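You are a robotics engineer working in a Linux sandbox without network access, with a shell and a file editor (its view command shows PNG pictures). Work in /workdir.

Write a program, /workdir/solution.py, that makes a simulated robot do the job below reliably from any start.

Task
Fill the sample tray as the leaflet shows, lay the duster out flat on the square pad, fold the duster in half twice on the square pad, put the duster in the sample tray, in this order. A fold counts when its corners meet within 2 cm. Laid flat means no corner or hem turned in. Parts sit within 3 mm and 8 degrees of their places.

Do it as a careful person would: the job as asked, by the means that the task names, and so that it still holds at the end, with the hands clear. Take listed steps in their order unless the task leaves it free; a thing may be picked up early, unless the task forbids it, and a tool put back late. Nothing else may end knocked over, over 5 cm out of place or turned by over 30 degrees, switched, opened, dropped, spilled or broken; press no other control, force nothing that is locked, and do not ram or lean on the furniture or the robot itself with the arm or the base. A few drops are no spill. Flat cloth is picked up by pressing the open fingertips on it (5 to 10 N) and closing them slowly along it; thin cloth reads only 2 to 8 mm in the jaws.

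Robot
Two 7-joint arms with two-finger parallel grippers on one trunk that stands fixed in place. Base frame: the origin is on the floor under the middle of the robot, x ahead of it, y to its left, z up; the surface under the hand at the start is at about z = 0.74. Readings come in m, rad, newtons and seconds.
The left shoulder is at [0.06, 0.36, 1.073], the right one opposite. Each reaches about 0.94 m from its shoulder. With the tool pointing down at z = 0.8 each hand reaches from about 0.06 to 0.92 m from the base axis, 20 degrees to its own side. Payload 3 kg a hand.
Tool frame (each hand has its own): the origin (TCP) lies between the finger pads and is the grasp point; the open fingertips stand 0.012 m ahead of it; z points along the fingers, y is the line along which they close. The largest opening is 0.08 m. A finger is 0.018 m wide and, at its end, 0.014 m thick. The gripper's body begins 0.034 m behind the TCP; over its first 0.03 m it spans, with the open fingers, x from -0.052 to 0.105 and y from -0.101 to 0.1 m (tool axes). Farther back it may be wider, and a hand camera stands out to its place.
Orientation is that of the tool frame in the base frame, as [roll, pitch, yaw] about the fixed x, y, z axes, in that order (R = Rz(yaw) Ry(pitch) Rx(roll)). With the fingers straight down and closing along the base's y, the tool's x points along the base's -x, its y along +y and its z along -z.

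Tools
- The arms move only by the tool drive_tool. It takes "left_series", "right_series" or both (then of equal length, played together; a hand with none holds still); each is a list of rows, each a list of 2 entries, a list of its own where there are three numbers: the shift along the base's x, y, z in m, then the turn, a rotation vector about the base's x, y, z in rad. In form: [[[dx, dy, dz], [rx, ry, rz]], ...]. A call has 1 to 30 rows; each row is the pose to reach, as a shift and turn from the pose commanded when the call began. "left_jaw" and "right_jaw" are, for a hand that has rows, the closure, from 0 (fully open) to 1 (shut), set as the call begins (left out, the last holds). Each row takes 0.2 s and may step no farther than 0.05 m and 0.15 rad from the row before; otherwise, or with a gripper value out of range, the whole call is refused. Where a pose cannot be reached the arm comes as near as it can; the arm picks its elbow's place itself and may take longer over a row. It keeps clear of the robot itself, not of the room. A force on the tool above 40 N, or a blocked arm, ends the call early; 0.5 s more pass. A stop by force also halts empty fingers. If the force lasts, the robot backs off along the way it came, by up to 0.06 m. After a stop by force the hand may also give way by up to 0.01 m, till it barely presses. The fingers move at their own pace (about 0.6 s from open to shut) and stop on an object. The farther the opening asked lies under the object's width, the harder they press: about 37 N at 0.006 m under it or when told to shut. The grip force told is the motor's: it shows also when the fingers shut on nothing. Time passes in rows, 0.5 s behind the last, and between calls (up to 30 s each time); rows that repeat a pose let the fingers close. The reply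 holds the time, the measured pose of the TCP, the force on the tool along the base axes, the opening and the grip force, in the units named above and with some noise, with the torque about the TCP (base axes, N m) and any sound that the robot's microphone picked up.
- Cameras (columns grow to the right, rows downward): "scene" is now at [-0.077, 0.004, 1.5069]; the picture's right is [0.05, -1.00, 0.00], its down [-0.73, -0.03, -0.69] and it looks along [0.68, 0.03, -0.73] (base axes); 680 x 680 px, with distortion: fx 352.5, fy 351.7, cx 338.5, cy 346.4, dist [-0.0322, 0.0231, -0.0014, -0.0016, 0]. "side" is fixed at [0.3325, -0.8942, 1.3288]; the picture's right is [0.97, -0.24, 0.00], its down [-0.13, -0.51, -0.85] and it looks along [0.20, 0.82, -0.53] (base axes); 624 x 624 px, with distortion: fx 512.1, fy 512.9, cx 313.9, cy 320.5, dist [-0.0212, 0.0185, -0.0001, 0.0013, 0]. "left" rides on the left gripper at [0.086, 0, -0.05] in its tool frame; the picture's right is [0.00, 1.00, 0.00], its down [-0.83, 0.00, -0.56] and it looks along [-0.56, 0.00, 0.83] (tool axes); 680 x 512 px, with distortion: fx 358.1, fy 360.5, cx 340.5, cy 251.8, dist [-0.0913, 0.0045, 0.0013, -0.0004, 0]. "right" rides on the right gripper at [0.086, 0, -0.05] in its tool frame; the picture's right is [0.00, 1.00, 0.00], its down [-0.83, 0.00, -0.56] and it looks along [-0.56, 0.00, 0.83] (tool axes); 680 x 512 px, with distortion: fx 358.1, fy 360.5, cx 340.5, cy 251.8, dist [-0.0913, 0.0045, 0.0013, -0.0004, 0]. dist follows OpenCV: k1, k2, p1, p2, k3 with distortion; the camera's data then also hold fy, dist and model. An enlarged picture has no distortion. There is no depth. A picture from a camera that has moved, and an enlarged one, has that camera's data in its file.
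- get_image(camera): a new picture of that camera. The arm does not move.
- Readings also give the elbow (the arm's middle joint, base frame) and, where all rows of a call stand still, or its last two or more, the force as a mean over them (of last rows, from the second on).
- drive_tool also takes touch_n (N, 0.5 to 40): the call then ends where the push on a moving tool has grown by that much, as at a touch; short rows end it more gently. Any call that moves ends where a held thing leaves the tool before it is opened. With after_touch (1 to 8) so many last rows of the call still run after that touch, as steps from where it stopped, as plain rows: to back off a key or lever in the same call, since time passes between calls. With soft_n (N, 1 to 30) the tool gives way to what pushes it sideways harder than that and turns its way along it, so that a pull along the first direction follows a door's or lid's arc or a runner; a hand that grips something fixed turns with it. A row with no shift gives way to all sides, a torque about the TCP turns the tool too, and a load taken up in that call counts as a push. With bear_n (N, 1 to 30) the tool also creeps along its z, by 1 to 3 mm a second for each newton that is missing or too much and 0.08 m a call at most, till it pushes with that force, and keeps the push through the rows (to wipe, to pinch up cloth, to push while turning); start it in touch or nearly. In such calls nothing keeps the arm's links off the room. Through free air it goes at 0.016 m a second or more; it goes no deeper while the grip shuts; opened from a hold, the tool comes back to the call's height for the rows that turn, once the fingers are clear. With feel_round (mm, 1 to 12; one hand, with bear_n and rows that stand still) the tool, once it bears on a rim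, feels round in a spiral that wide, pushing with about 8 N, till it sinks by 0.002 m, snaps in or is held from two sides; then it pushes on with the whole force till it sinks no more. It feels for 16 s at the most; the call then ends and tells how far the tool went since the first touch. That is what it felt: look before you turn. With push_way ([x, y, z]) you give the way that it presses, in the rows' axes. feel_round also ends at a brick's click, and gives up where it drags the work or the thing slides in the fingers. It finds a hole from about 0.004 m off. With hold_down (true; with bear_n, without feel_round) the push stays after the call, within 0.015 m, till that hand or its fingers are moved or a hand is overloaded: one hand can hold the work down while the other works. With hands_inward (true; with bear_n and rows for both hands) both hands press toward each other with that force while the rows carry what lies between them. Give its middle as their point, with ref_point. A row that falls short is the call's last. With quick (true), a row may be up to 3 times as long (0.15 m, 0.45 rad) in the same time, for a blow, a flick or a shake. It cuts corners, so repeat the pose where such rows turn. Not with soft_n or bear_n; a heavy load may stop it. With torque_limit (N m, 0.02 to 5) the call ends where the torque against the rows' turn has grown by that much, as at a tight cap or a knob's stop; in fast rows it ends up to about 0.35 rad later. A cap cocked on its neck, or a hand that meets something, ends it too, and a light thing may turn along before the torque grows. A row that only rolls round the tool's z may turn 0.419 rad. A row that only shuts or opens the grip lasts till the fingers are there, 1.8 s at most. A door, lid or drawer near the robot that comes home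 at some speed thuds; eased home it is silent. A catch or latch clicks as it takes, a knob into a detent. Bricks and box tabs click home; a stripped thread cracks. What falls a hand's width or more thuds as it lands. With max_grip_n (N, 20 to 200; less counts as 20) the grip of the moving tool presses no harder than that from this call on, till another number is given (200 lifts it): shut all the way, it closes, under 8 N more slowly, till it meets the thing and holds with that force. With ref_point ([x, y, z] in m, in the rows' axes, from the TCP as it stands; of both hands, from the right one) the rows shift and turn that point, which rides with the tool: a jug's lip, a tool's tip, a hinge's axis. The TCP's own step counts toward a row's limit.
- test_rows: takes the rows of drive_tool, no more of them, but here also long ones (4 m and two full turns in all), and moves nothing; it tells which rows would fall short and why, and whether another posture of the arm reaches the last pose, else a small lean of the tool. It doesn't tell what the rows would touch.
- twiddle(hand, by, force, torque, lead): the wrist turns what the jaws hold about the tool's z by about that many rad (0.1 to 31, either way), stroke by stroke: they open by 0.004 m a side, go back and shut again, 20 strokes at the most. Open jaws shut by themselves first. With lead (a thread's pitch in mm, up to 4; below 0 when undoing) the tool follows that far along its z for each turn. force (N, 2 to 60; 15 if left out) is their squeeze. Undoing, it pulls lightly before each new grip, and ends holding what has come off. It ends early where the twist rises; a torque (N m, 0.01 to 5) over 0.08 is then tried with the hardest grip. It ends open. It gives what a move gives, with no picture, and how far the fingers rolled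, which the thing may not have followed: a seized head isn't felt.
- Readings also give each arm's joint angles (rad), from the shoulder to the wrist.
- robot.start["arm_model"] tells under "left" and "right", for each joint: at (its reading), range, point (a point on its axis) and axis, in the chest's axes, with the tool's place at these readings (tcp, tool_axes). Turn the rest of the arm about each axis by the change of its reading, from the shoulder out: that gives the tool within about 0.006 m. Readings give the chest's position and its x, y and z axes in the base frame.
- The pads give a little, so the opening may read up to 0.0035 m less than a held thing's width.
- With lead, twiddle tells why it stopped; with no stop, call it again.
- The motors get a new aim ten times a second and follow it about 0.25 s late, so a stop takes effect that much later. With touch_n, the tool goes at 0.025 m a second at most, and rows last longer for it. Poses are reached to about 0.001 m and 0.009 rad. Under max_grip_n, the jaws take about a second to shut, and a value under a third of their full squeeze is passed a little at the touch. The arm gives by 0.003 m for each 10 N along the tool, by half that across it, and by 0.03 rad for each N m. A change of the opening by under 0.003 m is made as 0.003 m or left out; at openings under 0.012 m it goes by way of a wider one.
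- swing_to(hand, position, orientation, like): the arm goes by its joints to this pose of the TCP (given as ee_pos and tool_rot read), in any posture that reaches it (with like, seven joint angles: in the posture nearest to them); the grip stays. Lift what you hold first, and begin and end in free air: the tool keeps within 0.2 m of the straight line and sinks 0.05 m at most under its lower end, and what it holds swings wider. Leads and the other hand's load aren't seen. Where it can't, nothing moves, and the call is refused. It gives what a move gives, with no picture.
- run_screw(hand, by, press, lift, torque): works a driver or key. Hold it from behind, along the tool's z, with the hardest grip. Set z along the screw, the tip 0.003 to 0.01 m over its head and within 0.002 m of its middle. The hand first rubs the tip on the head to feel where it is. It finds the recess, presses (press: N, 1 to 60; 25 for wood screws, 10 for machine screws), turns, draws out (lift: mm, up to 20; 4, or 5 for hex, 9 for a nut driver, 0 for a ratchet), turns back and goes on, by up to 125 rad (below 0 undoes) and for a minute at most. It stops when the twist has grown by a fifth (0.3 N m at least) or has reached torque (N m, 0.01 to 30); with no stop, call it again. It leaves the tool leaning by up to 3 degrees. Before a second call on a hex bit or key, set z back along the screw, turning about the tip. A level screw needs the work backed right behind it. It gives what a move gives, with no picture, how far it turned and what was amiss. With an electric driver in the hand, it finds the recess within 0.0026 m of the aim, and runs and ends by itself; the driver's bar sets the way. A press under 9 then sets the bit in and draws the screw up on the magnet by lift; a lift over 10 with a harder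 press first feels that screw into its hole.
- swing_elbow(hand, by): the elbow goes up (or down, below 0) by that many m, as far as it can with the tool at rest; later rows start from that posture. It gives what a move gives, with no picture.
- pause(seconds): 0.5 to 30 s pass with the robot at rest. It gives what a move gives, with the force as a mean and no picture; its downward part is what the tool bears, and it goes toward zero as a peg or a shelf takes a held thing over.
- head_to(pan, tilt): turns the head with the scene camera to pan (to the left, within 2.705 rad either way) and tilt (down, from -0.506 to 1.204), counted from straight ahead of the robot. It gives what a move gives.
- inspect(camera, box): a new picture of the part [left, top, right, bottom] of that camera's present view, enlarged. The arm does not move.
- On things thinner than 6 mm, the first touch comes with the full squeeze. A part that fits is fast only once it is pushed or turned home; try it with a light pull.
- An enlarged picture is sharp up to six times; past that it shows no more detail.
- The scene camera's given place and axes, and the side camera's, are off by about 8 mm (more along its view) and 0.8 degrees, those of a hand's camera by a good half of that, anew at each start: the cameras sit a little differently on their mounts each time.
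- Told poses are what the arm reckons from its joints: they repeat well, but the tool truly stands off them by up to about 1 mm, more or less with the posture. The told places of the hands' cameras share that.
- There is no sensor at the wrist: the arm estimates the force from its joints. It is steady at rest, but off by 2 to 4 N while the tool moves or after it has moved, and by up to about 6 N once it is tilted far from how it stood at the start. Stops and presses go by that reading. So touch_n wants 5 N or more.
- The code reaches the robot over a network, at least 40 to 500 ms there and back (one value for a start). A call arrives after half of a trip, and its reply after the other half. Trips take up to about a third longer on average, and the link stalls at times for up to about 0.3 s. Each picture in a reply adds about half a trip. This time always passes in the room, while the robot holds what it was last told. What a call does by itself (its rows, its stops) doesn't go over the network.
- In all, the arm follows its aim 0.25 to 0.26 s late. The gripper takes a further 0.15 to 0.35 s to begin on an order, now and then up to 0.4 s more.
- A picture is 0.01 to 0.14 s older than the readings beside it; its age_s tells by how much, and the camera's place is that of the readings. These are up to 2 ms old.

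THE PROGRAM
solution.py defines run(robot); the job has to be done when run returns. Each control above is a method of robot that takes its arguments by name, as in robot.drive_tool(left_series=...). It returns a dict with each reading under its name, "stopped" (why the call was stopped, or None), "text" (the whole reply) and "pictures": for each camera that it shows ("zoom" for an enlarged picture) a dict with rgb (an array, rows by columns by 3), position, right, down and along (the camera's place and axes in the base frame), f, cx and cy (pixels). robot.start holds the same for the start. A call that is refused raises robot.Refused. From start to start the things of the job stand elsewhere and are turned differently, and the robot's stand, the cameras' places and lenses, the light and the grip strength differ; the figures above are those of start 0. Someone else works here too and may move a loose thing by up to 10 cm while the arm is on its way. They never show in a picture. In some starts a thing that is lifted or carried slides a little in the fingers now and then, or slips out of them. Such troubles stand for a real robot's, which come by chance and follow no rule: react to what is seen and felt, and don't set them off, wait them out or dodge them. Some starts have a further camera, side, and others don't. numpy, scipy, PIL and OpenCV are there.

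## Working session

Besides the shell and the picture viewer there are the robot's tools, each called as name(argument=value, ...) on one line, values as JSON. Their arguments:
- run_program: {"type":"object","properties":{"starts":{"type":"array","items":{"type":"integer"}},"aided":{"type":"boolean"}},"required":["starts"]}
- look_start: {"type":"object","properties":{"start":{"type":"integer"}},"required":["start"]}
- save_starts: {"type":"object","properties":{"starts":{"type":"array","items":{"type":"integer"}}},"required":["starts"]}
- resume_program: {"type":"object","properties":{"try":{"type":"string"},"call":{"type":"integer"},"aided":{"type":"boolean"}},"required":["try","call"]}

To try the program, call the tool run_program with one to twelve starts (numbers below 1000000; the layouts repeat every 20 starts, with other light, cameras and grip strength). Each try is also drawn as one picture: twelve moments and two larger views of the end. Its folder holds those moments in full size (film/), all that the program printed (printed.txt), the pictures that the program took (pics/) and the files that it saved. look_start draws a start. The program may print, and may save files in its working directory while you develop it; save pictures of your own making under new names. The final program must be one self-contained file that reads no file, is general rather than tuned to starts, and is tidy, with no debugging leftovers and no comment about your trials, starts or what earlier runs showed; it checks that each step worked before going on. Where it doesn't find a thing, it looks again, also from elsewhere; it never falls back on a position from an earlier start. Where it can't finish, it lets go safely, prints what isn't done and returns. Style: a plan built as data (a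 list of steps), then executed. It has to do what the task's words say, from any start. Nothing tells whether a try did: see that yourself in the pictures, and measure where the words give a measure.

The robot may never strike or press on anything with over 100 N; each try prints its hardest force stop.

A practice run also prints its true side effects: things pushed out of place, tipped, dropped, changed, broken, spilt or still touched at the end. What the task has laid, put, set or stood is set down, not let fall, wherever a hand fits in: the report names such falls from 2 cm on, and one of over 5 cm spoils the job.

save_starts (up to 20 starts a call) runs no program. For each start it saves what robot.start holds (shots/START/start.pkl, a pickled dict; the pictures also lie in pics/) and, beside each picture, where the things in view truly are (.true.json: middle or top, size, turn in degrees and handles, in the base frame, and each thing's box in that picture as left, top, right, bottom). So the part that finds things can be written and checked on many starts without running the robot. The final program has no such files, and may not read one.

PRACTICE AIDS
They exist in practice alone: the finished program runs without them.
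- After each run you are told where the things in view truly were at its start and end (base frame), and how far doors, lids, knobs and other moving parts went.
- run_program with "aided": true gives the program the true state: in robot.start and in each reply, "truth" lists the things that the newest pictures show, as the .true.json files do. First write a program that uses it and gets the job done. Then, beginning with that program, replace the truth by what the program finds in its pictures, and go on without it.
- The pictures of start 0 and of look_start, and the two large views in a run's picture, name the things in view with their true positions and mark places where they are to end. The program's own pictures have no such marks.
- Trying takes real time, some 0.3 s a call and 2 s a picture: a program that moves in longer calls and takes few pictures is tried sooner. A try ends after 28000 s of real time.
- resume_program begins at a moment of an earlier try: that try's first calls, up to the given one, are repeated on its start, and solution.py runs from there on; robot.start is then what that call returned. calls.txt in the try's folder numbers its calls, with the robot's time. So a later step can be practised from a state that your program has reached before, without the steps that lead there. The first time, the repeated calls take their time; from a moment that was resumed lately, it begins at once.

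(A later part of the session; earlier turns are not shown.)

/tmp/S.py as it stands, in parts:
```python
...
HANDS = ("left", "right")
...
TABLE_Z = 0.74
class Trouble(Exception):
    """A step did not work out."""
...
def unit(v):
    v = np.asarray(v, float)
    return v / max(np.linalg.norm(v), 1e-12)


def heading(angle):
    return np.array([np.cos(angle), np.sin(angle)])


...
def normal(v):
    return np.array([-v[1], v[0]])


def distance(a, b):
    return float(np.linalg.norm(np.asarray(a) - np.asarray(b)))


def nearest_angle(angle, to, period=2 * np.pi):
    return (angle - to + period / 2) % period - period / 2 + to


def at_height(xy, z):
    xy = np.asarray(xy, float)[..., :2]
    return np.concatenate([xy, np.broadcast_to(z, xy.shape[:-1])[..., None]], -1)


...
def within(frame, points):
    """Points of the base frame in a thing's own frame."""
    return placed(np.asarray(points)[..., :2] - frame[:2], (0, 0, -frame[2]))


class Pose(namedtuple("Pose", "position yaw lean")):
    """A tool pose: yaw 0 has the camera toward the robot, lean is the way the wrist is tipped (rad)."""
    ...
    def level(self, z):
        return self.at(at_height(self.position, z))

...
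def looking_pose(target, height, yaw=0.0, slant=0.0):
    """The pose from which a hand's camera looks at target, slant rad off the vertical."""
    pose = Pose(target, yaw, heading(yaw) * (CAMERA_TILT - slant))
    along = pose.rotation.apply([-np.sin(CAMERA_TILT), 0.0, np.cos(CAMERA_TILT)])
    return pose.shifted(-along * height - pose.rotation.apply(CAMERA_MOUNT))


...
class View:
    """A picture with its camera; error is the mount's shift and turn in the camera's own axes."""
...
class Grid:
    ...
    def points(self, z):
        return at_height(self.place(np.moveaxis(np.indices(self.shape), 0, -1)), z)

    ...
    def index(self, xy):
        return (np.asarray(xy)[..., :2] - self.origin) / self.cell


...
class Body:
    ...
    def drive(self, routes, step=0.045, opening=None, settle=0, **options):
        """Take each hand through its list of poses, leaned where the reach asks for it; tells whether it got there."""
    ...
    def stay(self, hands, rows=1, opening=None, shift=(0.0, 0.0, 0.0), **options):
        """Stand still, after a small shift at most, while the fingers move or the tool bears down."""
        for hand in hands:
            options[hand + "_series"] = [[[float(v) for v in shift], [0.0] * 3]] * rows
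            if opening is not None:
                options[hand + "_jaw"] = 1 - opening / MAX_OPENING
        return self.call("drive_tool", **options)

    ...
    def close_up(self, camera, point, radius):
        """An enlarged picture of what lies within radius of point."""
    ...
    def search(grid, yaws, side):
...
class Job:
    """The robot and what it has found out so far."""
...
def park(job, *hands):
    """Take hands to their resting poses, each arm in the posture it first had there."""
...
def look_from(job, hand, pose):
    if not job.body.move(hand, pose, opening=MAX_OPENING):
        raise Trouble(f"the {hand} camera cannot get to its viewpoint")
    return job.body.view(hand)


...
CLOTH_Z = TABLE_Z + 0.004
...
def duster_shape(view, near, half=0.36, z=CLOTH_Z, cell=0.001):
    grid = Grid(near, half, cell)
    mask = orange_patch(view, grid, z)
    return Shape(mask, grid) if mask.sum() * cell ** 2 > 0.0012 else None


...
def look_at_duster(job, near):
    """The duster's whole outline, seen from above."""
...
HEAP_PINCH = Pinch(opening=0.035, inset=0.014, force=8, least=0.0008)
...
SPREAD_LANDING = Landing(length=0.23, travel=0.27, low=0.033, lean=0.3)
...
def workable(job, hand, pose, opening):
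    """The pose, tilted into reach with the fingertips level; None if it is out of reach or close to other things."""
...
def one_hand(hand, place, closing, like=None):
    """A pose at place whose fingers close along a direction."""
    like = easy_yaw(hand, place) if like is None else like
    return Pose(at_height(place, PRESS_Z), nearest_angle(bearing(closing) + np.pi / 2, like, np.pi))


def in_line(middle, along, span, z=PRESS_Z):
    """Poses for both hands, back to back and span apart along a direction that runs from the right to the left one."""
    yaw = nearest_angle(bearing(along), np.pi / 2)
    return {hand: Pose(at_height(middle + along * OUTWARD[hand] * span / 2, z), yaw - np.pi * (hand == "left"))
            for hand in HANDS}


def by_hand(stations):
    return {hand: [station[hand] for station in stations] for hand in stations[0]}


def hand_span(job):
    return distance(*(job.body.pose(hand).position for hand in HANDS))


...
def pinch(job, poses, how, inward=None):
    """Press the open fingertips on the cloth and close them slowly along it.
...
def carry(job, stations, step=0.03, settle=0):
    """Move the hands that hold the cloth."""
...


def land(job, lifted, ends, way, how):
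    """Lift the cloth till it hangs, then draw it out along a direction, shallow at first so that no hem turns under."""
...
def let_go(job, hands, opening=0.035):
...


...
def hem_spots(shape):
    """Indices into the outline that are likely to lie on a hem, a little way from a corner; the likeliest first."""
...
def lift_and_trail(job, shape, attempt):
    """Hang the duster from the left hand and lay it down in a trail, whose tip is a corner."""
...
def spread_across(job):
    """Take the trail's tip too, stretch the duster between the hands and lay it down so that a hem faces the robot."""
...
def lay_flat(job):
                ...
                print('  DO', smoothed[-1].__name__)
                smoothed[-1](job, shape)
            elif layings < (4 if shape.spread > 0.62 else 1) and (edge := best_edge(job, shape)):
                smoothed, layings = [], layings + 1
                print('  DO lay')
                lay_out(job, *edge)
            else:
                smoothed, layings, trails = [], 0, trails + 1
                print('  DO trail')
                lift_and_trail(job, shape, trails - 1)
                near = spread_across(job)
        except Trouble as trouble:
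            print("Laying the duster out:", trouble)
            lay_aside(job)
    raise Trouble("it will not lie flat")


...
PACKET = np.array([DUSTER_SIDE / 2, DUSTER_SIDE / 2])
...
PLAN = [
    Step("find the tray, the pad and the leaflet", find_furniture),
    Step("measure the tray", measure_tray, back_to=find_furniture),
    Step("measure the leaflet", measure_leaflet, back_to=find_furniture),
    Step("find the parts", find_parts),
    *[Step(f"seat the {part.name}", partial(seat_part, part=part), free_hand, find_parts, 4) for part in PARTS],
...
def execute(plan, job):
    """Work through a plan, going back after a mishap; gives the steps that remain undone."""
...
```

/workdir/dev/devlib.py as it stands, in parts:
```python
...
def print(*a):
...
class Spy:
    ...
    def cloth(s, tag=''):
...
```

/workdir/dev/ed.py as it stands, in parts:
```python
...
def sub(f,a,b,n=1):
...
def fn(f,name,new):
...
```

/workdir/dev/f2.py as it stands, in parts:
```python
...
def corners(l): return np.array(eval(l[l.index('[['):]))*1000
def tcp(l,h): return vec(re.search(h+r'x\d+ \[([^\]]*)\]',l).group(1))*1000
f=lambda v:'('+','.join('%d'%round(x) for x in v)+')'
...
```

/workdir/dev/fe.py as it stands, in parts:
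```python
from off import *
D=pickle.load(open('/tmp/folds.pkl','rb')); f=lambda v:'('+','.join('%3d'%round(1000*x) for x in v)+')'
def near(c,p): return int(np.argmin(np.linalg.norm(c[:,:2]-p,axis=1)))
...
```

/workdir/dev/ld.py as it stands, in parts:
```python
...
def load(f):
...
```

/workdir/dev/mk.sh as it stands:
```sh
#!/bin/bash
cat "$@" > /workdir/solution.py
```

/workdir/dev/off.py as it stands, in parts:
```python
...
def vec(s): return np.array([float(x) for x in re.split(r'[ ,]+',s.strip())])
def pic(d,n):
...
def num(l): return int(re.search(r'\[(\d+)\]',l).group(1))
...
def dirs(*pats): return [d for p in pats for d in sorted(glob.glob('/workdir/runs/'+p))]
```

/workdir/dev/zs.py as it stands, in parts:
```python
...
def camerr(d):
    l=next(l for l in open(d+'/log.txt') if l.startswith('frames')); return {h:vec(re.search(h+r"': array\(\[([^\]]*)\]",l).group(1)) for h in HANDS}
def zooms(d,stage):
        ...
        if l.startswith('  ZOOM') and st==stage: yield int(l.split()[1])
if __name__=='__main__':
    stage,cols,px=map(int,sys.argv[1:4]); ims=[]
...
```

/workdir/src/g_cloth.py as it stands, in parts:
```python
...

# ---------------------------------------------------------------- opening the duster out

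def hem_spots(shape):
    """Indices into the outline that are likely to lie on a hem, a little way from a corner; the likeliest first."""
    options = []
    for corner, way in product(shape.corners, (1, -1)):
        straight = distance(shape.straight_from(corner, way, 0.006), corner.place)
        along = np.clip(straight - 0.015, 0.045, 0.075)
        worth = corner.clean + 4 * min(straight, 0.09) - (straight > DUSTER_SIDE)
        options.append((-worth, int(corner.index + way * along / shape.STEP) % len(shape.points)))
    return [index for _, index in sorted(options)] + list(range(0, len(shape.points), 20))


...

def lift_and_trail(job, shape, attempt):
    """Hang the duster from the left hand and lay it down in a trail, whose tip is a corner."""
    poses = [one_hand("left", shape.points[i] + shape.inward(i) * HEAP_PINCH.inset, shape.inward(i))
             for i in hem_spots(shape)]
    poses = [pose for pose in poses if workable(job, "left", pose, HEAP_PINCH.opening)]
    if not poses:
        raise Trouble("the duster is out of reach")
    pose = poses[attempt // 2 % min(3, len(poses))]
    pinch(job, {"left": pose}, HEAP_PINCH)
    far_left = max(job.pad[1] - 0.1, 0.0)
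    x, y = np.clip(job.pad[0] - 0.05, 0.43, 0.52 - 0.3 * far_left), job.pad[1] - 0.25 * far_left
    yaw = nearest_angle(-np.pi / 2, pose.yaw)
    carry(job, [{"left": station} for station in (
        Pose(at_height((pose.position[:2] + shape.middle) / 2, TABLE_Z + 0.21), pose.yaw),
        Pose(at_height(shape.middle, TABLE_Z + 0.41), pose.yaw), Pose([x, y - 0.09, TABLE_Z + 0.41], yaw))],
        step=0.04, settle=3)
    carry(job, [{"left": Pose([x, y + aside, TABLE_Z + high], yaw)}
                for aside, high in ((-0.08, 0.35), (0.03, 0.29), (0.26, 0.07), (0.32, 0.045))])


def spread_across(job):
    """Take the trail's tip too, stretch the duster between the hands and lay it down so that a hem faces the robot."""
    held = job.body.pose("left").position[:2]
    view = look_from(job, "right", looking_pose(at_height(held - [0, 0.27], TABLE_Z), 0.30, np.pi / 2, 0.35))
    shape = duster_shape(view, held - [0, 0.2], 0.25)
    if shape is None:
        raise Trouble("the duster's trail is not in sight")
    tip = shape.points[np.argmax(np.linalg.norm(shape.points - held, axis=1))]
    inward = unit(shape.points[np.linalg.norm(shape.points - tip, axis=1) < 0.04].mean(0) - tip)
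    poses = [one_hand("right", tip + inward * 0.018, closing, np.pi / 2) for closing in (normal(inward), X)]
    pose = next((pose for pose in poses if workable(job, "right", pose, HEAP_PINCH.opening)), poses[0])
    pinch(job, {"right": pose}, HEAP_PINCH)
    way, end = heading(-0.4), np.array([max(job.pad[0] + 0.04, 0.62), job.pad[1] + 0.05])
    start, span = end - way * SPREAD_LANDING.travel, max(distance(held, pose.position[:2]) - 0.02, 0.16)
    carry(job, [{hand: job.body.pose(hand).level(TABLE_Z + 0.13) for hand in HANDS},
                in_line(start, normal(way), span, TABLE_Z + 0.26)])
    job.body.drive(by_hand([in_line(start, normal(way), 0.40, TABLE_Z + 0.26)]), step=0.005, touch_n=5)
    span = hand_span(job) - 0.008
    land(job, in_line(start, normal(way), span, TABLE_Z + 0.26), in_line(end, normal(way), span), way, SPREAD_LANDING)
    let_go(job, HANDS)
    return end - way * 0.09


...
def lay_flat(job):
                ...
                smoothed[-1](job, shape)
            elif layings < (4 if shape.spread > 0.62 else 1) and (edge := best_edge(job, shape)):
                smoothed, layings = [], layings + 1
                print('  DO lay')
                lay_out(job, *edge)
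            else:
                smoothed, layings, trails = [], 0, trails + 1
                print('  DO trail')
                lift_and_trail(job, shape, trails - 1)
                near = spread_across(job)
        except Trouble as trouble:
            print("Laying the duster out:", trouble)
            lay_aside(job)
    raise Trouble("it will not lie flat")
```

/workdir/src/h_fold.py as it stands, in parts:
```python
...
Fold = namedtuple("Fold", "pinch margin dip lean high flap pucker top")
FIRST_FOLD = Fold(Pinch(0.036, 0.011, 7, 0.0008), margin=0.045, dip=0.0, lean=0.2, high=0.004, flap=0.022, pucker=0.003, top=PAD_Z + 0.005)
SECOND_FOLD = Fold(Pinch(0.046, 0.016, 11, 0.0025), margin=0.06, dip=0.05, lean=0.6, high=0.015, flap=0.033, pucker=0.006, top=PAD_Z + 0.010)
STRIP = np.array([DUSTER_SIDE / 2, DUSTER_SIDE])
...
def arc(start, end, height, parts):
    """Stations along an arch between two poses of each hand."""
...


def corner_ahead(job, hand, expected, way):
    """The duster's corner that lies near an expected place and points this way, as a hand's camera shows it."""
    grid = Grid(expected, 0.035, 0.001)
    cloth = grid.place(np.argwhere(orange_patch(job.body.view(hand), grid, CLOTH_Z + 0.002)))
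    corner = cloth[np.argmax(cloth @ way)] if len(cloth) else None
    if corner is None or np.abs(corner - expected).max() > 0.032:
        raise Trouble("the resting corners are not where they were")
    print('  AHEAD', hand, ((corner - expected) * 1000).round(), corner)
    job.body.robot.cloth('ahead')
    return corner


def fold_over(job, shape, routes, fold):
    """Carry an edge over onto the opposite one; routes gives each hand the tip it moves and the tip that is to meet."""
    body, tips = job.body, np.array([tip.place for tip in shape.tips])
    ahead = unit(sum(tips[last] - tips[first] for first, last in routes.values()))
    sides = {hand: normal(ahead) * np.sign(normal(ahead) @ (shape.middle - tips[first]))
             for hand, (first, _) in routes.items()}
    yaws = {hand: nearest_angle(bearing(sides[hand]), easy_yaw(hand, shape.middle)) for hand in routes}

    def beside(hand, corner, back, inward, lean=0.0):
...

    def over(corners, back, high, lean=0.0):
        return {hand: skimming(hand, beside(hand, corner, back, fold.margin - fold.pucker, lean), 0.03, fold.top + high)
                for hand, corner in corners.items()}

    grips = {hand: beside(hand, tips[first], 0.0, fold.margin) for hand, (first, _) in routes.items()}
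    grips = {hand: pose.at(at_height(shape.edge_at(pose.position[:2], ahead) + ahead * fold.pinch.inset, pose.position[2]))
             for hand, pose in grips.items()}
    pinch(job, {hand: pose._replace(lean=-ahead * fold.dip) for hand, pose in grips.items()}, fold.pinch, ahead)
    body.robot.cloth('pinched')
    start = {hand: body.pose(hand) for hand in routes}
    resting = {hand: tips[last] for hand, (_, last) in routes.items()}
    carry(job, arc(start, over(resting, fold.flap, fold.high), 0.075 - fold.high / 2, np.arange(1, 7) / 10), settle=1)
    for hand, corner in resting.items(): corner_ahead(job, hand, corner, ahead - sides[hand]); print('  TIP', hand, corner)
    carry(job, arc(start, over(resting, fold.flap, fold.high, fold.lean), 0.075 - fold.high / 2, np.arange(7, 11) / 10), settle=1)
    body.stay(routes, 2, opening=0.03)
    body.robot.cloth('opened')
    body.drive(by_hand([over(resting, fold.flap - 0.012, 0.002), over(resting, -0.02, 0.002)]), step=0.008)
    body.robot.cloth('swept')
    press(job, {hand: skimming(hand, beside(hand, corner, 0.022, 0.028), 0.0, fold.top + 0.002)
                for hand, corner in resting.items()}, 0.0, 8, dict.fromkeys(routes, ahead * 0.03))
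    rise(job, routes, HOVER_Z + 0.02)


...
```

```bash
cd /workdir/dev; cat > fe2.py <<'E'
from off import *
D=pickle.load(open('/tmp/folds.pkl','rb')); f=lambda v:'('+','.join('%3d'%round(1000*x) for x in v)+')'
def feats(a):
    P=within(a.frame,a.points); h=a.half; tip=P[np.argmax(P@[1,1])]; end=P[np.linalg.norm(P-tip,axis=1)<.03]; ext=end.max(0)
    near=P[(P[:,0]<-.03)&(P[:,1]>ext[1]-.055)&(P[:,1]<ext[1]-.02)][:,0]; right=P[(P[:,1]<-.03)&(P[:,0]>ext[0]-.055)&(P[:,0]<ext[0]-.02)][:,1]
    near2=P[(P[:,0]<-.03)&(P[:,1]<-h[1]+.055)&(P[:,1]>-h[1]+.02)][:,0]; right2=P[(P[:,1]<-.03)&(P[:,0]<-h[0]+.055)&(P[:,0]>-h[0]+.02)][:,1]
    return ext-[np.median(near),np.median(right)], ext-tip, np.array([np.median(near)-np.median(near2),np.median(right)-np.median(right2)])
for st in (2,3):
  R=[]
  for o in D:
    a=o['a']
    if o['st']!=st or abs(2*a.half-PACKET).max()>.04: continue
    c=within(a.frame,o['ca']); h=max(distance(p,q) for p in c for q in c)
    if (c.mean(0)<0).any(): continue
    ln,bl,sk=feats(a); R.append((h,o['d'].replace('_start',' '),f"rng{f(np.ptp(c,axis=0))} size{f(2*a.half)} len{f(ln)} blunt{f(bl)} skew{f(sk)} area{a.spread:.3f} ztop{(o['ca'][:,2].max()-.74)*1000:.0f}"))
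  for h,d,s in sorted(R)[::(1 if st==2 else 1)]: print(st,'h%2.0f'%(h*1000),d,s)
E
python fe2.py
```

```text
2 h11 056 44 rng( 11,  7) size(140,141) len(139,133) blunt(  2,  3) skew( -2,  1) area0.259 ztop20
2 h12 046 9 rng(  6, 11) size(138,138) len(137,138) blunt(  7,  2) skew(  1,  0) area0.260 ztop23
2 h13 061 63 rng( 12, 11) size(140,142) len(138,139) blunt(  2,  2) skew( -1, -3) area0.262 ztop25
2 h14 037 11 rng( 12, 11) size(135,140) len(134,139) blunt(  3,  4) skew(  0, -6) area0.253 ztop26
2 h14 037 7 rng(  6, 14) size(135,142) len(133,141) blunt(  6,  2) skew(  0,  0) area0.261 ztop16
2 h15 061 73 rng( 10, 12) size(143,145) len(142,136) blunt(  1,  2) skew( -2,  2) area0.271 ztop13
2 h15 055 42 rng(  2, 15) size(137,140) len(135,140) blunt(  4,  1) skew(  1, -3) area0.257 ztop21
2 h16 059 9 rng(  7, 15) size(139,143) len(134,142) blunt(  7,  1) skew(  4, -2) area0.264 ztop20
2 h16 043 9 rng(  5, 16) size(138,137) len(136,137) blunt(  7,  1) skew(  1, -1) area0.261 ztop26
2 h16 058 9 rng( 10, 16) size(141,143) len(140,143) blunt(  9,  1) skew( -1, -1) area0.274 ztop17
2 h17 061 71 rng(  7, 15) size(138,145) len(135,139) blunt(  2,  1) skew(  0,  1) area0.266 ztop11
2 h18 061 62 rng( 18, 12) size(141,143) len(140,143) blunt(  8,  3) skew( -1, -1) area0.271 ztop7
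2 h18 037 0 rng( 10, 18) size(139,142) len(137,141) blunt( 13,  4) skew( -2, -5) area0.260 ztop21
2 h18 044 7 rng( 11, 18) size(138,141) len(137,139) blunt(  7,  7) skew(  0, -1) area0.264 ztop25
2 h19 056 46 rng(  5, 18) size(139,143) len(135,142) blunt(  4,  3) skew(  3, -2) area0.266 ztop13
2 h20 061 69 rng( 13, 16) size(139,145) len(137,145) blunt(  2,  1) skew(  0, -5) area0.263 ztop13
2 h21 056 47 rng( 14, 18) size(136,144) len(136,138) blunt(  2,  1) skew( -1,  1) area0.264 ztop8
2 h22 061 61 rng( 18, 13) size(135,136) len(133,131) blunt(  2,  2) skew(  0,  2) area0.242 ztop15
2 h22 056 60 rng( 21, 16) size(137,138) len(136,134) blunt(  7,  3) skew( -1,  1) area0.254 ztop19
2 h22 061 60 rng( 21,  8) size(150,148) len(149,135) blunt(  1,  5) skew( -4,  1) area0.279 ztop6
2 h22 039 10 rng( 13, 22) size(139,142) len(133,142) blunt(  5,  1) skew(  0, -1) area0.265 ztop16
2 h23 061 67 rng( 10, 22) size(137,144) len(132,137) blunt(  4,  2) skew(  1,  1) area0.261 ztop6
2 h23 055 57 rng( 20, 16) size(144,142) len(137,139) blunt(  5,  2) skew(  0,  2) area0.270 ztop13
2 h25 056 53 rng( 11, 24) size(141,141) len(141,140) blunt(  3,  2) skew( -3, -2) area0.266 ztop33
2 h26 056 49 rng(  7, 25) size(138,148) len(133,147) blunt(  8,  2) skew(  2,  0) area0.274 ztop7
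2 h27 056 41 rng(  7, 27) size(138,146) len(134,145) blunt( 10,  2) skew(  3,  0) area0.266 ztop14
2 h28 056 49 rng( 25, 14) size(143,138) len(140,136) blunt(  2,  3) skew(  3,  0) area0.265 ztop20
2 h29 042 7 rng( 10, 28) size(142,143) len(141,142) blunt( 12,  7) skew(  0, -1) area0.273 ztop26
2 h31 056 46 rng( 25, 17) size(149,151) len(147,140) blunt(  3,  3) skew( -4, -5) area0.283 ztop9
2 h32 040 9 rng(  7, 32) size(139,145) len(135,144) blunt(  7,  1) skew(  1,  0) area0.276 ztop23
2 h42 061 76 rng( 34, 25) size(154,138) len(153,138) blunt(  3,  3) skew( -6, -2) area0.277 ztop16
3 h11 061 73 rng( 10,  8) size(138,135) len(138,134) blunt(  1,  2) skew( -3,  0) area0.253 ztop19
3 h11 061 73 rng( 10,  9) size(137,135) len(137,135) blunt(  1,  2) skew( -3,  0) area0.253 ztop15
3 h12 061 71 rng(  5, 12) size(136,137) len(128,137) blunt(  5,  2) skew( -2,  0) area0.243 ztop14
3 h12 061 71 rng(  6, 12) size(136,138) len(127,137) blunt(  3,  1) skew( -2,  0) area0.242 ztop17
3 h14 055 42 rng(  4, 14) size(134,129) len(133,124) blunt(  7,  1) skew( -2,  5) area0.225 ztop26
3 h14 056 44 rng( 13,  7) size(140,130) len(137,130) blunt(  4,  3) skew( -6,  0) area0.238 ztop21
3 h14 056 44 rng( 13,  8) size(140,131) len(138,130) blunt(  1,  6) skew( -6,  0) area0.241 ztop20
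3 h15 056 46 rng(  3, 15) size(136,128) len(135,108) blunt(  8,  2) skew( -2, 19) area0.214 ztop17
3 h15 055 42 rng(  4, 15) size(133,130) len(132,124) blunt(  7,  0) skew( -1,  4) area0.226 ztop22
3 h16 056 53 rng( 11, 16) size(141,131) len(140,108) blunt(  6,  5) skew( -1, 17) area0.224 ztop22
3 h16 056 46 rng(  4, 16) size(135,127) len(133,109) blunt(  6,  2) skew( -3, 18) area0.213 ztop15
3 h16 061 61 rng( 16, 11) size(133,132) len(131,132) blunt(  5,  1) skew( -1, -3) area0.232 ztop17
3 h16 056 47 rng(  9, 16) size(136,132) len(135,113) blunt(  4,  1) skew( -1, 18) area0.227 ztop12
3 h16 056 47 rng(  9, 16) size(137,132) len(136,113) blunt(  4,  2) skew( -1, 19) area0.226 ztop16
3 h16 061 63 rng( 15, 14) size(145,131) len(142,112) blunt(  9,  2) skew( -4, 17) area0.224 ztop25
3 h18 055 57 rng( 18, 13) size(140,138) len(133,137) blunt(  5,  1) skew(  2, -6) area0.248 ztop17
3 h18 061 61 rng( 18, 12) size(133,133) len(131,132) blunt(  6,  1) skew( -1, -2) area0.233 ztop14
3 h18 055 57 rng( 18, 13) size(140,138) len(133,136) blunt(  6,  2) skew(  2, -5) area0.249 ztop13
3 h19 061 63 rng( 18,  7) size(144,133) len(142,112) blunt(  9,  2) skew( -5, 18) area0.225 ztop21
3 h19 061 67 rng( 14, 15) size(132,138) len(130,136) blunt(  3,  2) skew( -2, -4) area0.239 ztop11
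3 h20 061 62 rng( 18, 16) size(136,140) len(134,139) blunt(  6,  1) skew(  0, -4) area0.245 ztop13
3 h20 061 67 rng( 15, 15) size(132,138) len(130,135) blunt(  4,  3) skew( -2, -4) area0.239 ztop9
3 h20 056 53 rng( 10, 20) size(142,129) len(141,110) blunt(  7,  3) skew( -4, 18) area0.221 ztop33
3 h20 061 60 rng( 19,  7) size(146,135) len(139,131) blunt(  1,  3) skew( -9, -2) area0.246 ztop8
3 h20 061 60 rng( 19,  7) size(145,135) len(138,131) blunt(  1,  3) skew( -9, -2) area0.245 ztop9
3 h21 061 62 rng( 19, 16) size(137,140) len(135,139) blunt(  7,  1) skew(  0, -5) area0.247 ztop11
3 h21 058 9 rng( 16, 18) size(143,139) len(141,139) blunt( 12,  2) skew( -7, -1) area0.248 ztop21
3 h22 058 9 rng( 16, 19) size(144,140) len(142,139) blunt( 14,  1) skew( -7, -1) area0.249 ztop18
3 h23 056 49 rng( 23,  9) size(139,133) len(135,132) blunt(  3,  1) skew(  1, -5) area0.241 ztop21
3 h24 056 49 rng( 24,  9) size(140,133) len(136,132) blunt(  1,  1) skew(  1, -5) area0.242 ztop23
3 h26 056 41 rng( 14, 22) size(131,143) len(131,142) blunt( 16,  0) skew( -1, -3) area0.241 ztop15
3 h26 056 41 rng( 13, 23) size(132,143) len(132,143) blunt( 14,  1) skew( -3, -3) area0.240 ztop17
3 h55 061 76 rng( 33, 44) size(149,131) len(142,113) blunt(  2,  8) skew(  1, 14) area0.235 ztop19
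3 h56 061 76 rng( 34, 44) size(149,131) len(144,113) blunt(  4, 10) skew(  1, 14) area0.234 ztop21
```

```bash
cd /workdir/dev; cat > tr.py <<'E'
# trail rounds: state after the spread, and what followed
from off import *
from zs import camerr
def corners(l): return np.array(eval(l[l.index('[['):]))
def tcp(l,h): return vec(re.search(h+r'x\d+ \[([^\]]*)\]',l).group(1))
rows=[]
for d in dirs(*sys.argv[1:]):
    L=open(d+'/log.txt').read().split('\n'); S=[i for i,l in enumerate(L) if l.startswith('  SHAPE')]
    for a,b,c in zip(S,S[1:],S[2:]+[None]):
        seg=L[a:b]
        if not any('DO trail' in l for l in seg): continue
        tr=[l[23:] for l in seg if l.startswith('Laying')]
        st=next((l for l in seg if 'touch_n' in l),None); span=distance(tcp(st,'L'),tcp(st,'R')) if st else 0
        C=corners(L[b+1]); k=np.argmin(C[:,1]); sep=distance(C[(k+1)%4],C[(k+3)%4]); ln=[distance(C[k],C[(k+j)%4]) for j in (1,3)]
        nxt=[l[5:] for l in L[b:c] if l.startswith('  DO')]; after=float(L[c].split()[3]) if c else 0
        rows.append((d,num(L[b]),span,sep,nxt[:1],after,tr,float(L[a].split()[3]),float(L[b].split()[3]),ln))
if __name__=='__main__':
    print(len(rows),Counter(t for r in rows for t in r[6]))
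    for r in sorted((r for r in rows if not r[6]),key=lambda r:r[2]): print(r[0][-11:].replace('_start',' '),r[1],'from %.2f span %d sep %d hems %d %d to %.2f'%(r[7],r[2]*1000,r[3]*1000,r[9][0]*1000,r[9][1]*1000,r[8]),*r[4],'%.2f'%r[5] if r[4]==['lay'] else '')
E
python tr.py '056*' '061*' | paste - - | cut -c1-170
```

```text
101 Counter({'the hands cannot get down to the duster': 19, 'the right camera cannot get to its viewpoint': 8, 'the duster cannot be pinched where it lies': 4, 'the pinch
061 65 255 from 0.23 span 155 sep 103 hems 121 223 to 0.21 trail 	061 65 159 from 0.19 span 157 sep 155 hems 240 204 to 0.27 trail 
061 78 194 from 0.38 span 166 sep 53 hems 163 195 to 0.27 trail 	056 58 725 from 0.38 span 173 sep 231 hems 235 7 to 0.29 lay 0.26
056 44 225 from 0.29 span 204 sep 119 hems 206 190 to 0.36 lay 0.74	056 58 837 from 0.36 span 206 sep 25 hems 180 186 to 0.21 trail 
056 46 387 from 0.28 span 207 sep 216 hems 232 63 to 0.37 trail 	056 49 383 from 0.51 span 218 sep 211 hems 16 227 to 0.40 lay 0.31
056 49 344 from 0.27 span 220 sep 138 hems 238 239 to 0.44 lay 0.51	056 43 620 from 0.36 span 221 sep 119 hems 156 122 to 0.37 lay 0.30
061 78 240 from 0.27 span 221 sep 227 hems 209 117 to 0.53 lay 0.77	056 60 513 from 0.56 span 227 sep 196 hems 92 216 to 0.40 lay 0.76
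056 46 412 from 0.37 span 227 sep 111 hems 217 247 to 0.46 lay 0.91	056 53 526 from 0.20 span 230 sep 175 hems 212 62 to 0.32 trail 
061 65 94 from 0.46 span 231 sep 20 hems 242 240 to 0.28 lay 0.21	056 41 231 from 0.35 span 238 sep 254 hems 210 164 to 0.59 lay 0.96
056 43 416 from 0.39 span 238 sep 160 hems 80 238 to 0.36 trail 	056 49 500 from 0.37 span 240 sep 104 hems 224 217 to 0.26 lay 0.58
056 43 466 from 0.27 span 241 sep 31 hems 189 218 to 0.28 lay 0.29	056 50 718 from 0.28 span 242 sep 202 hems 17 215 to 0.29 lay 0.00
056 58 812 from 0.38 span 245 sep 110 hems 210 150 to 0.36 trail 	061 70 137 from 0.53 span 245 sep 133 hems 150 232 to 0.44 trail 
056 58 276 from 0.48 span 251 sep 240 hems 251 173 to 0.81 lay 0.93	061 70 200 from 0.40 span 252 sep 141 hems 43 180 to 0.30 trail 
056 43 263 from 0.33 span 252 sep 121 hems 196 216 to 0.52 lay 0.75	061 71 54 from 0.39 span 254 sep 174 hems 72 246 to 0.48 lay 0.94
061 78 81 from 0.47 span 258 sep 5 hems 230 235 to 0.50 lay 0.73	061 78 169 from 0.76 span 258 sep 123 hems 124 178 to 0.38 trail 
056 49 461 from 0.48 span 266 sep 148 hems 169 218 to 0.45 lay 0.37	056 43 505 from 0.29 span 271 sep 21 hems 208 200 to 0.34 lay 0.36
056 46 267 from 0.39 span 274 sep 104 hems 254 245 to 0.50 lay 0.95	056 58 237 from 0.40 span 276 sep 141 hems 200 247 to 0.46 lay 0.48
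061 61 53 from 0.34 span 276 sep 113 hems 154 243 to 0.39 lay 0.45	061 65 324 from 0.25 span 280 sep 131 hems 249 249 to 0.51 lay 0.00
061 70 247 from 0.22 span 282 sep 14 hems 194 204 to 0.27 trail 	061 78 54 from 0.40 span 285 sep 138 hems 193 244 to 0.47 trail 
061 70 94 from 0.59 span 285 sep 99 hems 225 195 to 0.43 lay 0.53	061 67 53 from 0.45 span 289 sep 96 hems 163 186 to 0.44 lay 0.95
056 58 493 from 0.45 span 290 sep 169 hems 199 256 to 0.61 lay 0.90	061 69 308 from 0.19 span 296 sep 84 hems 239 228 to 0.45 lay 0.90
056 47 386 from 0.44 span 297 sep 121 hems 204 256 to 0.47 lay 0.86	061 61 98 from 0.45 span 297 sep 99 hems 235 243 to 0.47 lay 0.90
056 50 584 from 0.35 span 298 sep 32 hems 176 176 to 0.50 lay 0.95	061 76 53 from 0.35 span 298 sep 115 hems 212 228 to 0.47 lay 0.94
061 65 205 from 0.24 span 301 sep 112 hems 139 251 to 0.39 trail 	061 63 54 from 0.33 span 303 sep 135 hems 142 208 to 0.36 trail 
061 70 53 from 0.34 span 304 sep 88 hems 194 234 to 0.41 lay 0.59	056 53 265 from 0.45 span 307 sep 60 hems 202 169 to 0.42 trail 
061 62 53 from 0.35 span 308 sep 92 hems 220 247 to 0.46 lay 0.81	056 53 551 from 0.32 span 309 sep 118 hems 141 232 to 0.41 trail 
056 53 577 from 0.41 span 309 sep 108 hems 201 195 to 0.46 lay 0.85	056 49 422 from 0.31 span 311 sep 61 hems 162 198 to 0.34 lay 0.48
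056 49 572 from 0.57 span 312 sep 50 hems 181 181 to 0.48 lay 0.87	061 63 119 from 0.43 span 316 sep 98 hems 183 227 to 0.42 lay 0.75
056 60 225 from 0.35 span 317 sep 41 hems 238 247 to 0.57 lay 0.95	056 49 246 from 0.38 span 317 sep 118 hems 227 252 to 0.62 lay 0.96
061 69 53 from 0.37 span 318 sep 120 hems 162 208 to 0.41 lay 0.91	056 58 786 from 0.22 span 319 sep 65 hems 226 191 to 0.38 trail 
061 63 79 from 0.36 span 319 sep 59 hems 228 252 to 0.43 lay 0.43	061 65 52 from 0.39 span 322 sep 28 hems 263 259 to 0.46 lay 0.46
061 62 94 from 0.81 span 323 sep 35 hems 254 225 to 0.50 trail 	061 73 92 from 0.42 span 323 sep 121 hems 255 226 to 0.54 lay 0.83
061 60 53 from 0.35 span 323 sep 53 hems 238 243 to 0.61 lay 0.94	061 62 144 from 0.52 span 329 sep 83 hems 250 254 to 0.55 lay 0.95
061 62 119 from 0.50 span 354 sep 41 hems 252 233 to 0.52 trail 	056 53 290 from 0.42 span 364 sep 54 hems 259 233 to 0.46 lay 0.88
```

```bash
cd /workdir/dev; cat > tr2.py <<'E'
from off import *
from zs import camerr
def tcp(l,h): return vec(re.search(h+r'x\d+ \[([^\]]*)\]',l).group(1))
out=[];ims=[]
for d in dirs(*sys.argv[1:]):
    L=open(d+'/log.txt').read().split('\n'); S=[i for i,l in enumerate(L) if l.startswith('  SHAPE')]
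    for a,b in zip(S,S[1:]):
        seg=L[a:b]
        if not any('DO trail' in l for l in seg): continue
        k=next((i for i,l in enumerate(seg) if "get_image {'camera': 'right'}" in l and 'Rx' in seg[i-1] and 'Lx' in seg[i-2] and 'Rx' not in seg[i-2]),None)
        if k is None: continue
        held=tcp(seg[k-2],'L')[:2]; p=pic(d,num(seg[k])); sh=duster_shape(View(p,camerr(d)['right']),held-[0,.2],.25)
        if sh is None: continue
        r=np.linalg.norm(sh.points-held,axis=1); tip=sh.points[r.argmax()]; C=np.array(next(t for t in p['truth'] if t['name']=='duster')['own_corners'])
        st=next((l for l in seg if 'touch_n' in l),None); span=distance(tcp(st,'L'),tcp(st,'R')) if st else 0
        g=np.sort(np.linalg.norm(C[:,:2]-tip,axis=1))
        out.append((round(r.max()*1000),round(span*1000),round(g[0]*1000),round(g[1]*1000),''.join(l[27:40] for l in seg if l.startswith('Laying'))))
for o in sorted(out): print('%d/%d c%d,%d %s'%o)
E
python tr2.py '056*' '061*' | paste - - - - -
```

```text
113/0 c4,11 hands cannot 	114/0 c68,87 duster cannot	131/0 c12,12 hands cannot 	137/0 c6,29 hands cannot 	140/0 c1,55 duster cannot
144/155 c2,98 	152/158 c13,70 	153/205 c16,28 	154/0 c9,77 hands cannot 	156/154 c7,8 
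157/0 c50,150 duster cannot	158/167 c19,49 	159/0 c8,51 hands cannot 	168/0 c1,99 hands cannot 	168/0 c5,86 hands cannot 
170/0 c17,85 hands cannot 	174/0 c7,89 duster cannot	178/207 c5,82 	183/227 c3,36 	185/0 c14,98 hands cannot 
185/174 c24,40 	188/0 c26,82 hands cannot 	198/0 c7,183 hands cannot 	202/208 c106,138 	202/222 c3,46 
203/221 c39,137 	204/221 c4,15 	204/227 c42,74 	208/232 c8,172 	208/242 c4,89 
210/0 c23,52 hands cannot 	211/219 c110,126 	211/230 c84,94 	214/238 c6,32 	214/240 c4,102 
220/0 c3,130 hands cannot 	220/0 c71,122 hands cannot 	222/0 c8,61 hands cannot 	222/0 c11,81 hands cannot 	223/246 c33,167 
225/253 c4,70 	225/282 c6,117 	226/267 c4,41 	227/245 c12,87 	227/271 c5,115 
232/0 c9,152 hands cannot 	233/251 c4,23 	235/281 c17,104 	235/286 c9,28 	237/0 c3,27 hands cannot 
237/243 c7,7 	237/252 c30,56 	238/238 c1,51 	241/0 c4,117 hands cannot 	243/254 c63,113 
246/259 c34,86 	246/276 c18,74 	249/274 c10,93 	251/296 c1,74 	252/290 c6,43 
253/276 c14,103 	255/301 c6,111 	255/309 c2,115 	257/309 c5,115 	258/285 c3,86 
258/290 c16,77 	260/323 c2,156 	263/299 c4,135 	263/318 c2,116 	265/303 c1,124 
265/308 c3,44 	267/304 c2,113 	267/319 c2,97 	268/297 c1,116 	269/298 c2,102 
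270/308 c1,94 	271/0 c2,91 pinch did not	272/318 c1,130 	273/299 c2,130 	274/311 c7,70 
277/317 c9,162 	279/323 c1,68 	281/0 c1,71 pinch did not	286/258 c2,164 	286/313 c4,120 
286/323 c4,120 	287/316 c5,141 	289/324 c1,177 	290/319 c2,146 	294/329 c1,152 
312/365 c3,175 	319/354 c2,124 			
```

```bash
cd /workdir/dev; cat ed.py; python - <<'E'
from ed import *
fn('g_cloth','lift_and_trail','''def lift_and_trail(job, shape, spots):
    """Hang the duster from the left hand, by the first of these spots that it can pinch, and lay it down in a trail."""
    poses = (one_hand("left", shape.points[i] + shape.inward(i) * HEAP_PINCH.inset, shape.inward(i)) for i in spots)
    pose = next((pose for pose in poses if workable(job, "left", pose, HEAP_PINCH.opening)), None)
    if pose is None:
        raise Trouble("the duster is out of reach")
    pinch(job, {"left": pose}, HEAP_PINCH)
    far_left = max(job.pad[1] - 0.1, 0.0)
    x, y = np.clip(job.pad[0] - 0.05, 0.43, 0.52 - 0.3 * far_left), job.pad[1] - 0.25 * far_left
    yaw = nearest_angle(-np.pi / 2, pose.yaw)
    carry(job, [{"left": station} for station in (
        Pose(at_height((pose.position[:2] + shape.middle) / 2, TABLE_Z + 0.21), pose.yaw),
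        Pose(at_height(shape.middle, TABLE_Z + 0.41), pose.yaw), Pose([x, y - 0.09, TABLE_Z + 0.41], yaw))],
        step=0.04, settle=3)
    carry(job, [{"left": Pose([x, y + aside, TABLE_Z + high], yaw)}
                for aside, high in ((-0.08, 0.35), (0.03, 0.29), (0.26, 0.07), (0.32, 0.045))])


def see_trail(job):
    """The trail's tip, which is a corner of the duster, the way into the cloth from there, and the trail's length."""
    held = job.body.pose("left").position[:2]
    view = look_from(job, "right", looking_pose(at_height(held - [0, 0.27], TABLE_Z), 0.30, np.pi / 2, 0.35))
    shape = duster_shape(view, held - [0, 0.2], 0.25)
    if shape is None:
        raise Trouble("the duster's trail is not in sight")
    tip = shape.points[np.argmax(np.linalg.norm(shape.points - held, axis=1))]
    near_tip = shape.points[np.linalg.norm(shape.points - tip, axis=1) < 0.04]
    print('  NOTE trail', round(distance(tip, held), 3))
    return tip, unit(near_tip.mean(0) - tip), distance(tip, held)
''')
fn('g_cloth','spread_across','''def spread_across(job, tip, inward, length):
    """Take the trail's tip too, stretch the duster between the hands and lay it down so that a hem faces the robot."""
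    poses = [one_hand("right", tip + inward * 0.018, closing, np.pi / 2) for closing in (normal(inward), X)]
    pose = next((pose for pose in poses if workable(job, "right", pose, HEAP_PINCH.opening)), poses[0])
    pinch(job, {"right": pose}, HEAP_PINCH)
    way, end = heading(-0.4), np.array([max(job.pad[0] + 0.04, 0.62), job.pad[1] + 0.05])
    start = end - way * SPREAD_LANDING.travel
    carry(job, [{hand: job.body.pose(hand).level(TABLE_Z + 0.13) for hand in HANDS},
                in_line(start, normal(way), length - 0.035, TABLE_Z + 0.26)])
    job.body.drive(by_hand([in_line(start, normal(way), 0.40, TABLE_Z + 0.26)]), step=0.005, touch_n=5)
    span = hand_span(job) - 0.008
    land(job, in_line(start, normal(way), span, TABLE_Z + 0.26), in_line(end, normal(way), span), way, SPREAD_LANDING)
    let_go(job, HANDS)
    return end - way * 0.09


def open_out(job, shape, attempt):
    """Trail the duster till it hangs by a hem near a corner, then spread it; gives the place where it lies.

    A short trail is a bundle, which falls open when hung by its tip; a long one hangs by a corner.
    """
    spots = hem_spots(shape)[attempt // 2 % 3:]
    for _ in range(4):
        lift_and_trail(job, shape, spots)
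        tip, inward, length = see_trail(job)
        if SHORT_TRAIL < length < LONG_TRAIL:
            return spread_across(job, tip, inward, length)
        let_go(job, ["left"])
        shape = look_at_duster(job, tip + Y * length / 2)
        spots = np.argsort(np.abs(np.linalg.norm(shape.points - tip, axis=1) - HEM_SPOT * (length > SHORT_TRAIL)))
    return shape.middle
''')
sub('g_cloth','''                lift_and_trail(job, shape, trails - 1)
                near = spread_across(job)''','''                near = open_out(job, shape, trails - 1)''')
sub('g_cloth','''opening the duster out

''','''opening the duster out

HEM_SPOT = 0.08
SHORT_TRAIL, LONG_TRAIL = 0.245, 0.305


''')
sub('g_cloth','0.045, 0.075)','0.045, HEM_SPOT)')
sub('h_fold','flap=0.022','flap=0.024')
sub('h_fold','flap=0.033, pucker=0.006','flap=0.038, pucker=0.0')
sub('h_fold','''    for hand, corner in resting.items(): corner_ahead(job, hand, corner, ahead - sides[hand]); print('  TIP', hand, corner)
''','')
sub('h_fold','''    body.stay(routes, 2, opening=0.03)
''','''    body.close_up("scene", at_height(shape.frame, CLOTH_Z), 0.17); body.robot.cloth('held')
    body.stay(routes, 2, opening=0.03)
''')
sub('h_fold','''    pinch(job, {hand: pose._replace(lean=-ahead''','''    body.robot.cloth('before'); print('  TIPS', tips.ravel())
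    pinch(job, {hand: pose._replace(lean=-ahead''')
s=open('/workdir/src/h_fold.py').read(); a=s.index('def corner_ahead'); b=s.index('def fold_over'); open('/workdir/src/h_fold.py','w').write(s[:a]+s[b:])
sub('h_fold','''    carry(job, arc(start, over(resting, fold.flap, fold.high), 0.075 - fold.high / 2, np.arange(1, 7) / 10), settle=1)
    carry(job, arc(start, over(resting, fold.flap, fold.high, fold.lean), 0.075 - fold.high / 2, np.arange(7, 11) / 10), settle=1)
''','''    rising, sinking = (arc(start, over(resting, fold.flap, fold.high, lean), 0.075 - fold.high / 2, parts / 10)
                       for lean, parts in ((0.0, np.arange(1, 7)), (fold.lean, np.arange(7, 11))))
    carry(job, rising, settle=1)
    carry(job, sinking, settle=1)
''')
E
cat > e15.py <<'E'
measures=lambda shape,size,slack=0: abs(2*shape.half-size).max()<.035
def hooked(step):
    def act(job):
        if step.action in (fold_once,fold_twice):
            park(job,*HANDS); job.body.close_up('scene',at_height(job.duster.frame,CLOTH_Z),0.17); print('  ZOOM',job.body.robot.n)
        try: step.action(job)
        finally:
            if step.action is measure_pad: print('frames',job.tray,job.pad,job.leaflet,job.body.camera_error)
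    return act
@dev
def run(robot):
    global CAP; CAP=2700
    job=Job(robot); acts={s.action:hooked(s) for s in PLAN}
    plan=[s._replace(action=acts[s.action],back_to=acts.get(s.back_to)) for s in PLAN]
    plan=[s for s in plan if 'seat' not in s.name and 'parts' not in s.name and 'filled' not in s.name]
    undone=execute(plan,job); print('NOTE undone',[s.name for s in undone])
    for i in range(4):
        if time.time()-_T0>CAP-500: break
        undone=execute(plan[-5:],job); print('NOTE undone',[s.name for s in undone])
    park(job,*HANDS)
E
cd ..; dev/mk.sh src/*.py dev/devlib.py dev/e15.py; python -c "import solution"; sed -n '/^def fold_over/,/^def fold_once/p' src/h_fold.py
```

```text
import re
def sub(f,a,b,n=1):
    f='/workdir/src/'+f; s=open(f).read(); assert a in s,(f,a); open(f,'w').write(s.replace(a,b,n))
def fn(f,name,new):
    f='/workdir/src/'+f; s=open(f).read(); m=re.search(r'^def '+name+r'\(.*?(?=^\n\n|\Z)',s,re.S|re.M); assert m,name
    open(f,'w').write(s[:m.start()]+new.strip('\n')+'\n'+s[m.end():] if new else s[:m.start()]+s[m.end()+2:])
def fold_over(job, shape, routes, fold):
    """Carry an edge over onto the opposite one; routes gives each hand the tip it moves and the tip that is to meet."""
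    body, tips = job.body, np.array([tip.place for tip in shape.tips])
    ahead = unit(sum(tips[last] - tips[first] for first, last in routes.values()))
    sides = {hand: normal(ahead) * np.sign(normal(ahead) @ (shape.middle - tips[first]))
             for hand, (first, _) in routes.items()}
    yaws = {hand: nearest_angle(bearing(sides[hand]), easy_yaw(hand, shape.middle)) for hand in routes}

    def beside(hand, corner, back, inward, lean=0.0):
        return Pose(at_height(corner - ahead * back + sides[hand] * inward, PRESS_Z + 0.002), yaws[hand], ahead * lean)

    def over(corners, back, high, lean=0.0):
        return {hand: skimming(hand, beside(hand, corner, back, fold.margin - fold.pucker, lean), 0.03, fold.top + high)
                for hand, corner in corners.items()}

    grips = {hand: beside(hand, tips[first], 0.0, fold.margin) for hand, (first, _) in routes.items()}
    grips = {hand: pose.at(at_height(shape.edge_at(pose.position[:2], ahead) + ahead * fold.pinch.inset, pose.position[2]))
             for hand, pose in grips.items()}
    pinch(job, {hand: pose._replace(lean=-ahead * fold.dip) for hand, pose in grips.items()}, fold.pinch, ahead)
    body.robot.cloth('pinched')
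    start = {hand: body.pose(hand) for hand in routes}
    resting = {hand: tips[last] for hand, (_, last) in routes.items()}
    carry(job, arc(start, over(resting, fold.flap, fold.high), 0.075 - fold.high / 2, np.arange(1, 7) / 10), settle=1)
    for hand, corner in resting.items(): corner_ahead(job, hand, corner, ahead - sides[hand]); print('  TIP', hand, corner)
    carry(job, arc(start, over(resting, fold.flap, fold.high, fold.lean), 0.075 - fold.high / 2, np.arange(7, 11) / 10), settle=1)
    body.stay(routes, 2, opening=0.03)
    body.robot.cloth('opened')
    body.drive(by_hand([over(resting, fold.flap - 0.012, 0.002), over(resting, -0.02, 0.002)]), step=0.008)
    body.robot.cloth('swept')
    press(job, {hand: skimming(hand, beside(hand, corner, 0.022, 0.028), 0.0, fold.top + 0.002)
                for hand, corner in resting.items()}, 0.0, 8, dict.fromkeys(routes, ahead * 0.03))
    rise(job, routes, HOVER_Z + 0.02)


def fold_once(job):
Traceback (most recent call last):
  File "<stdin>", line 2, in <module>
  File "/workdir/dev/ed.py", line 5, in fn
    f='/workdir/src/'+f; s=open(f).read(); m=re.search(r'^def '+name+r'\(.*?(?=^\n\n|\Z)',s,re.S|re.M); assert m,name
                           ~~~~^^^
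FileNotFoundError: [Errno 2] No such file or directory: '/workdir/src/g_cloth'
```

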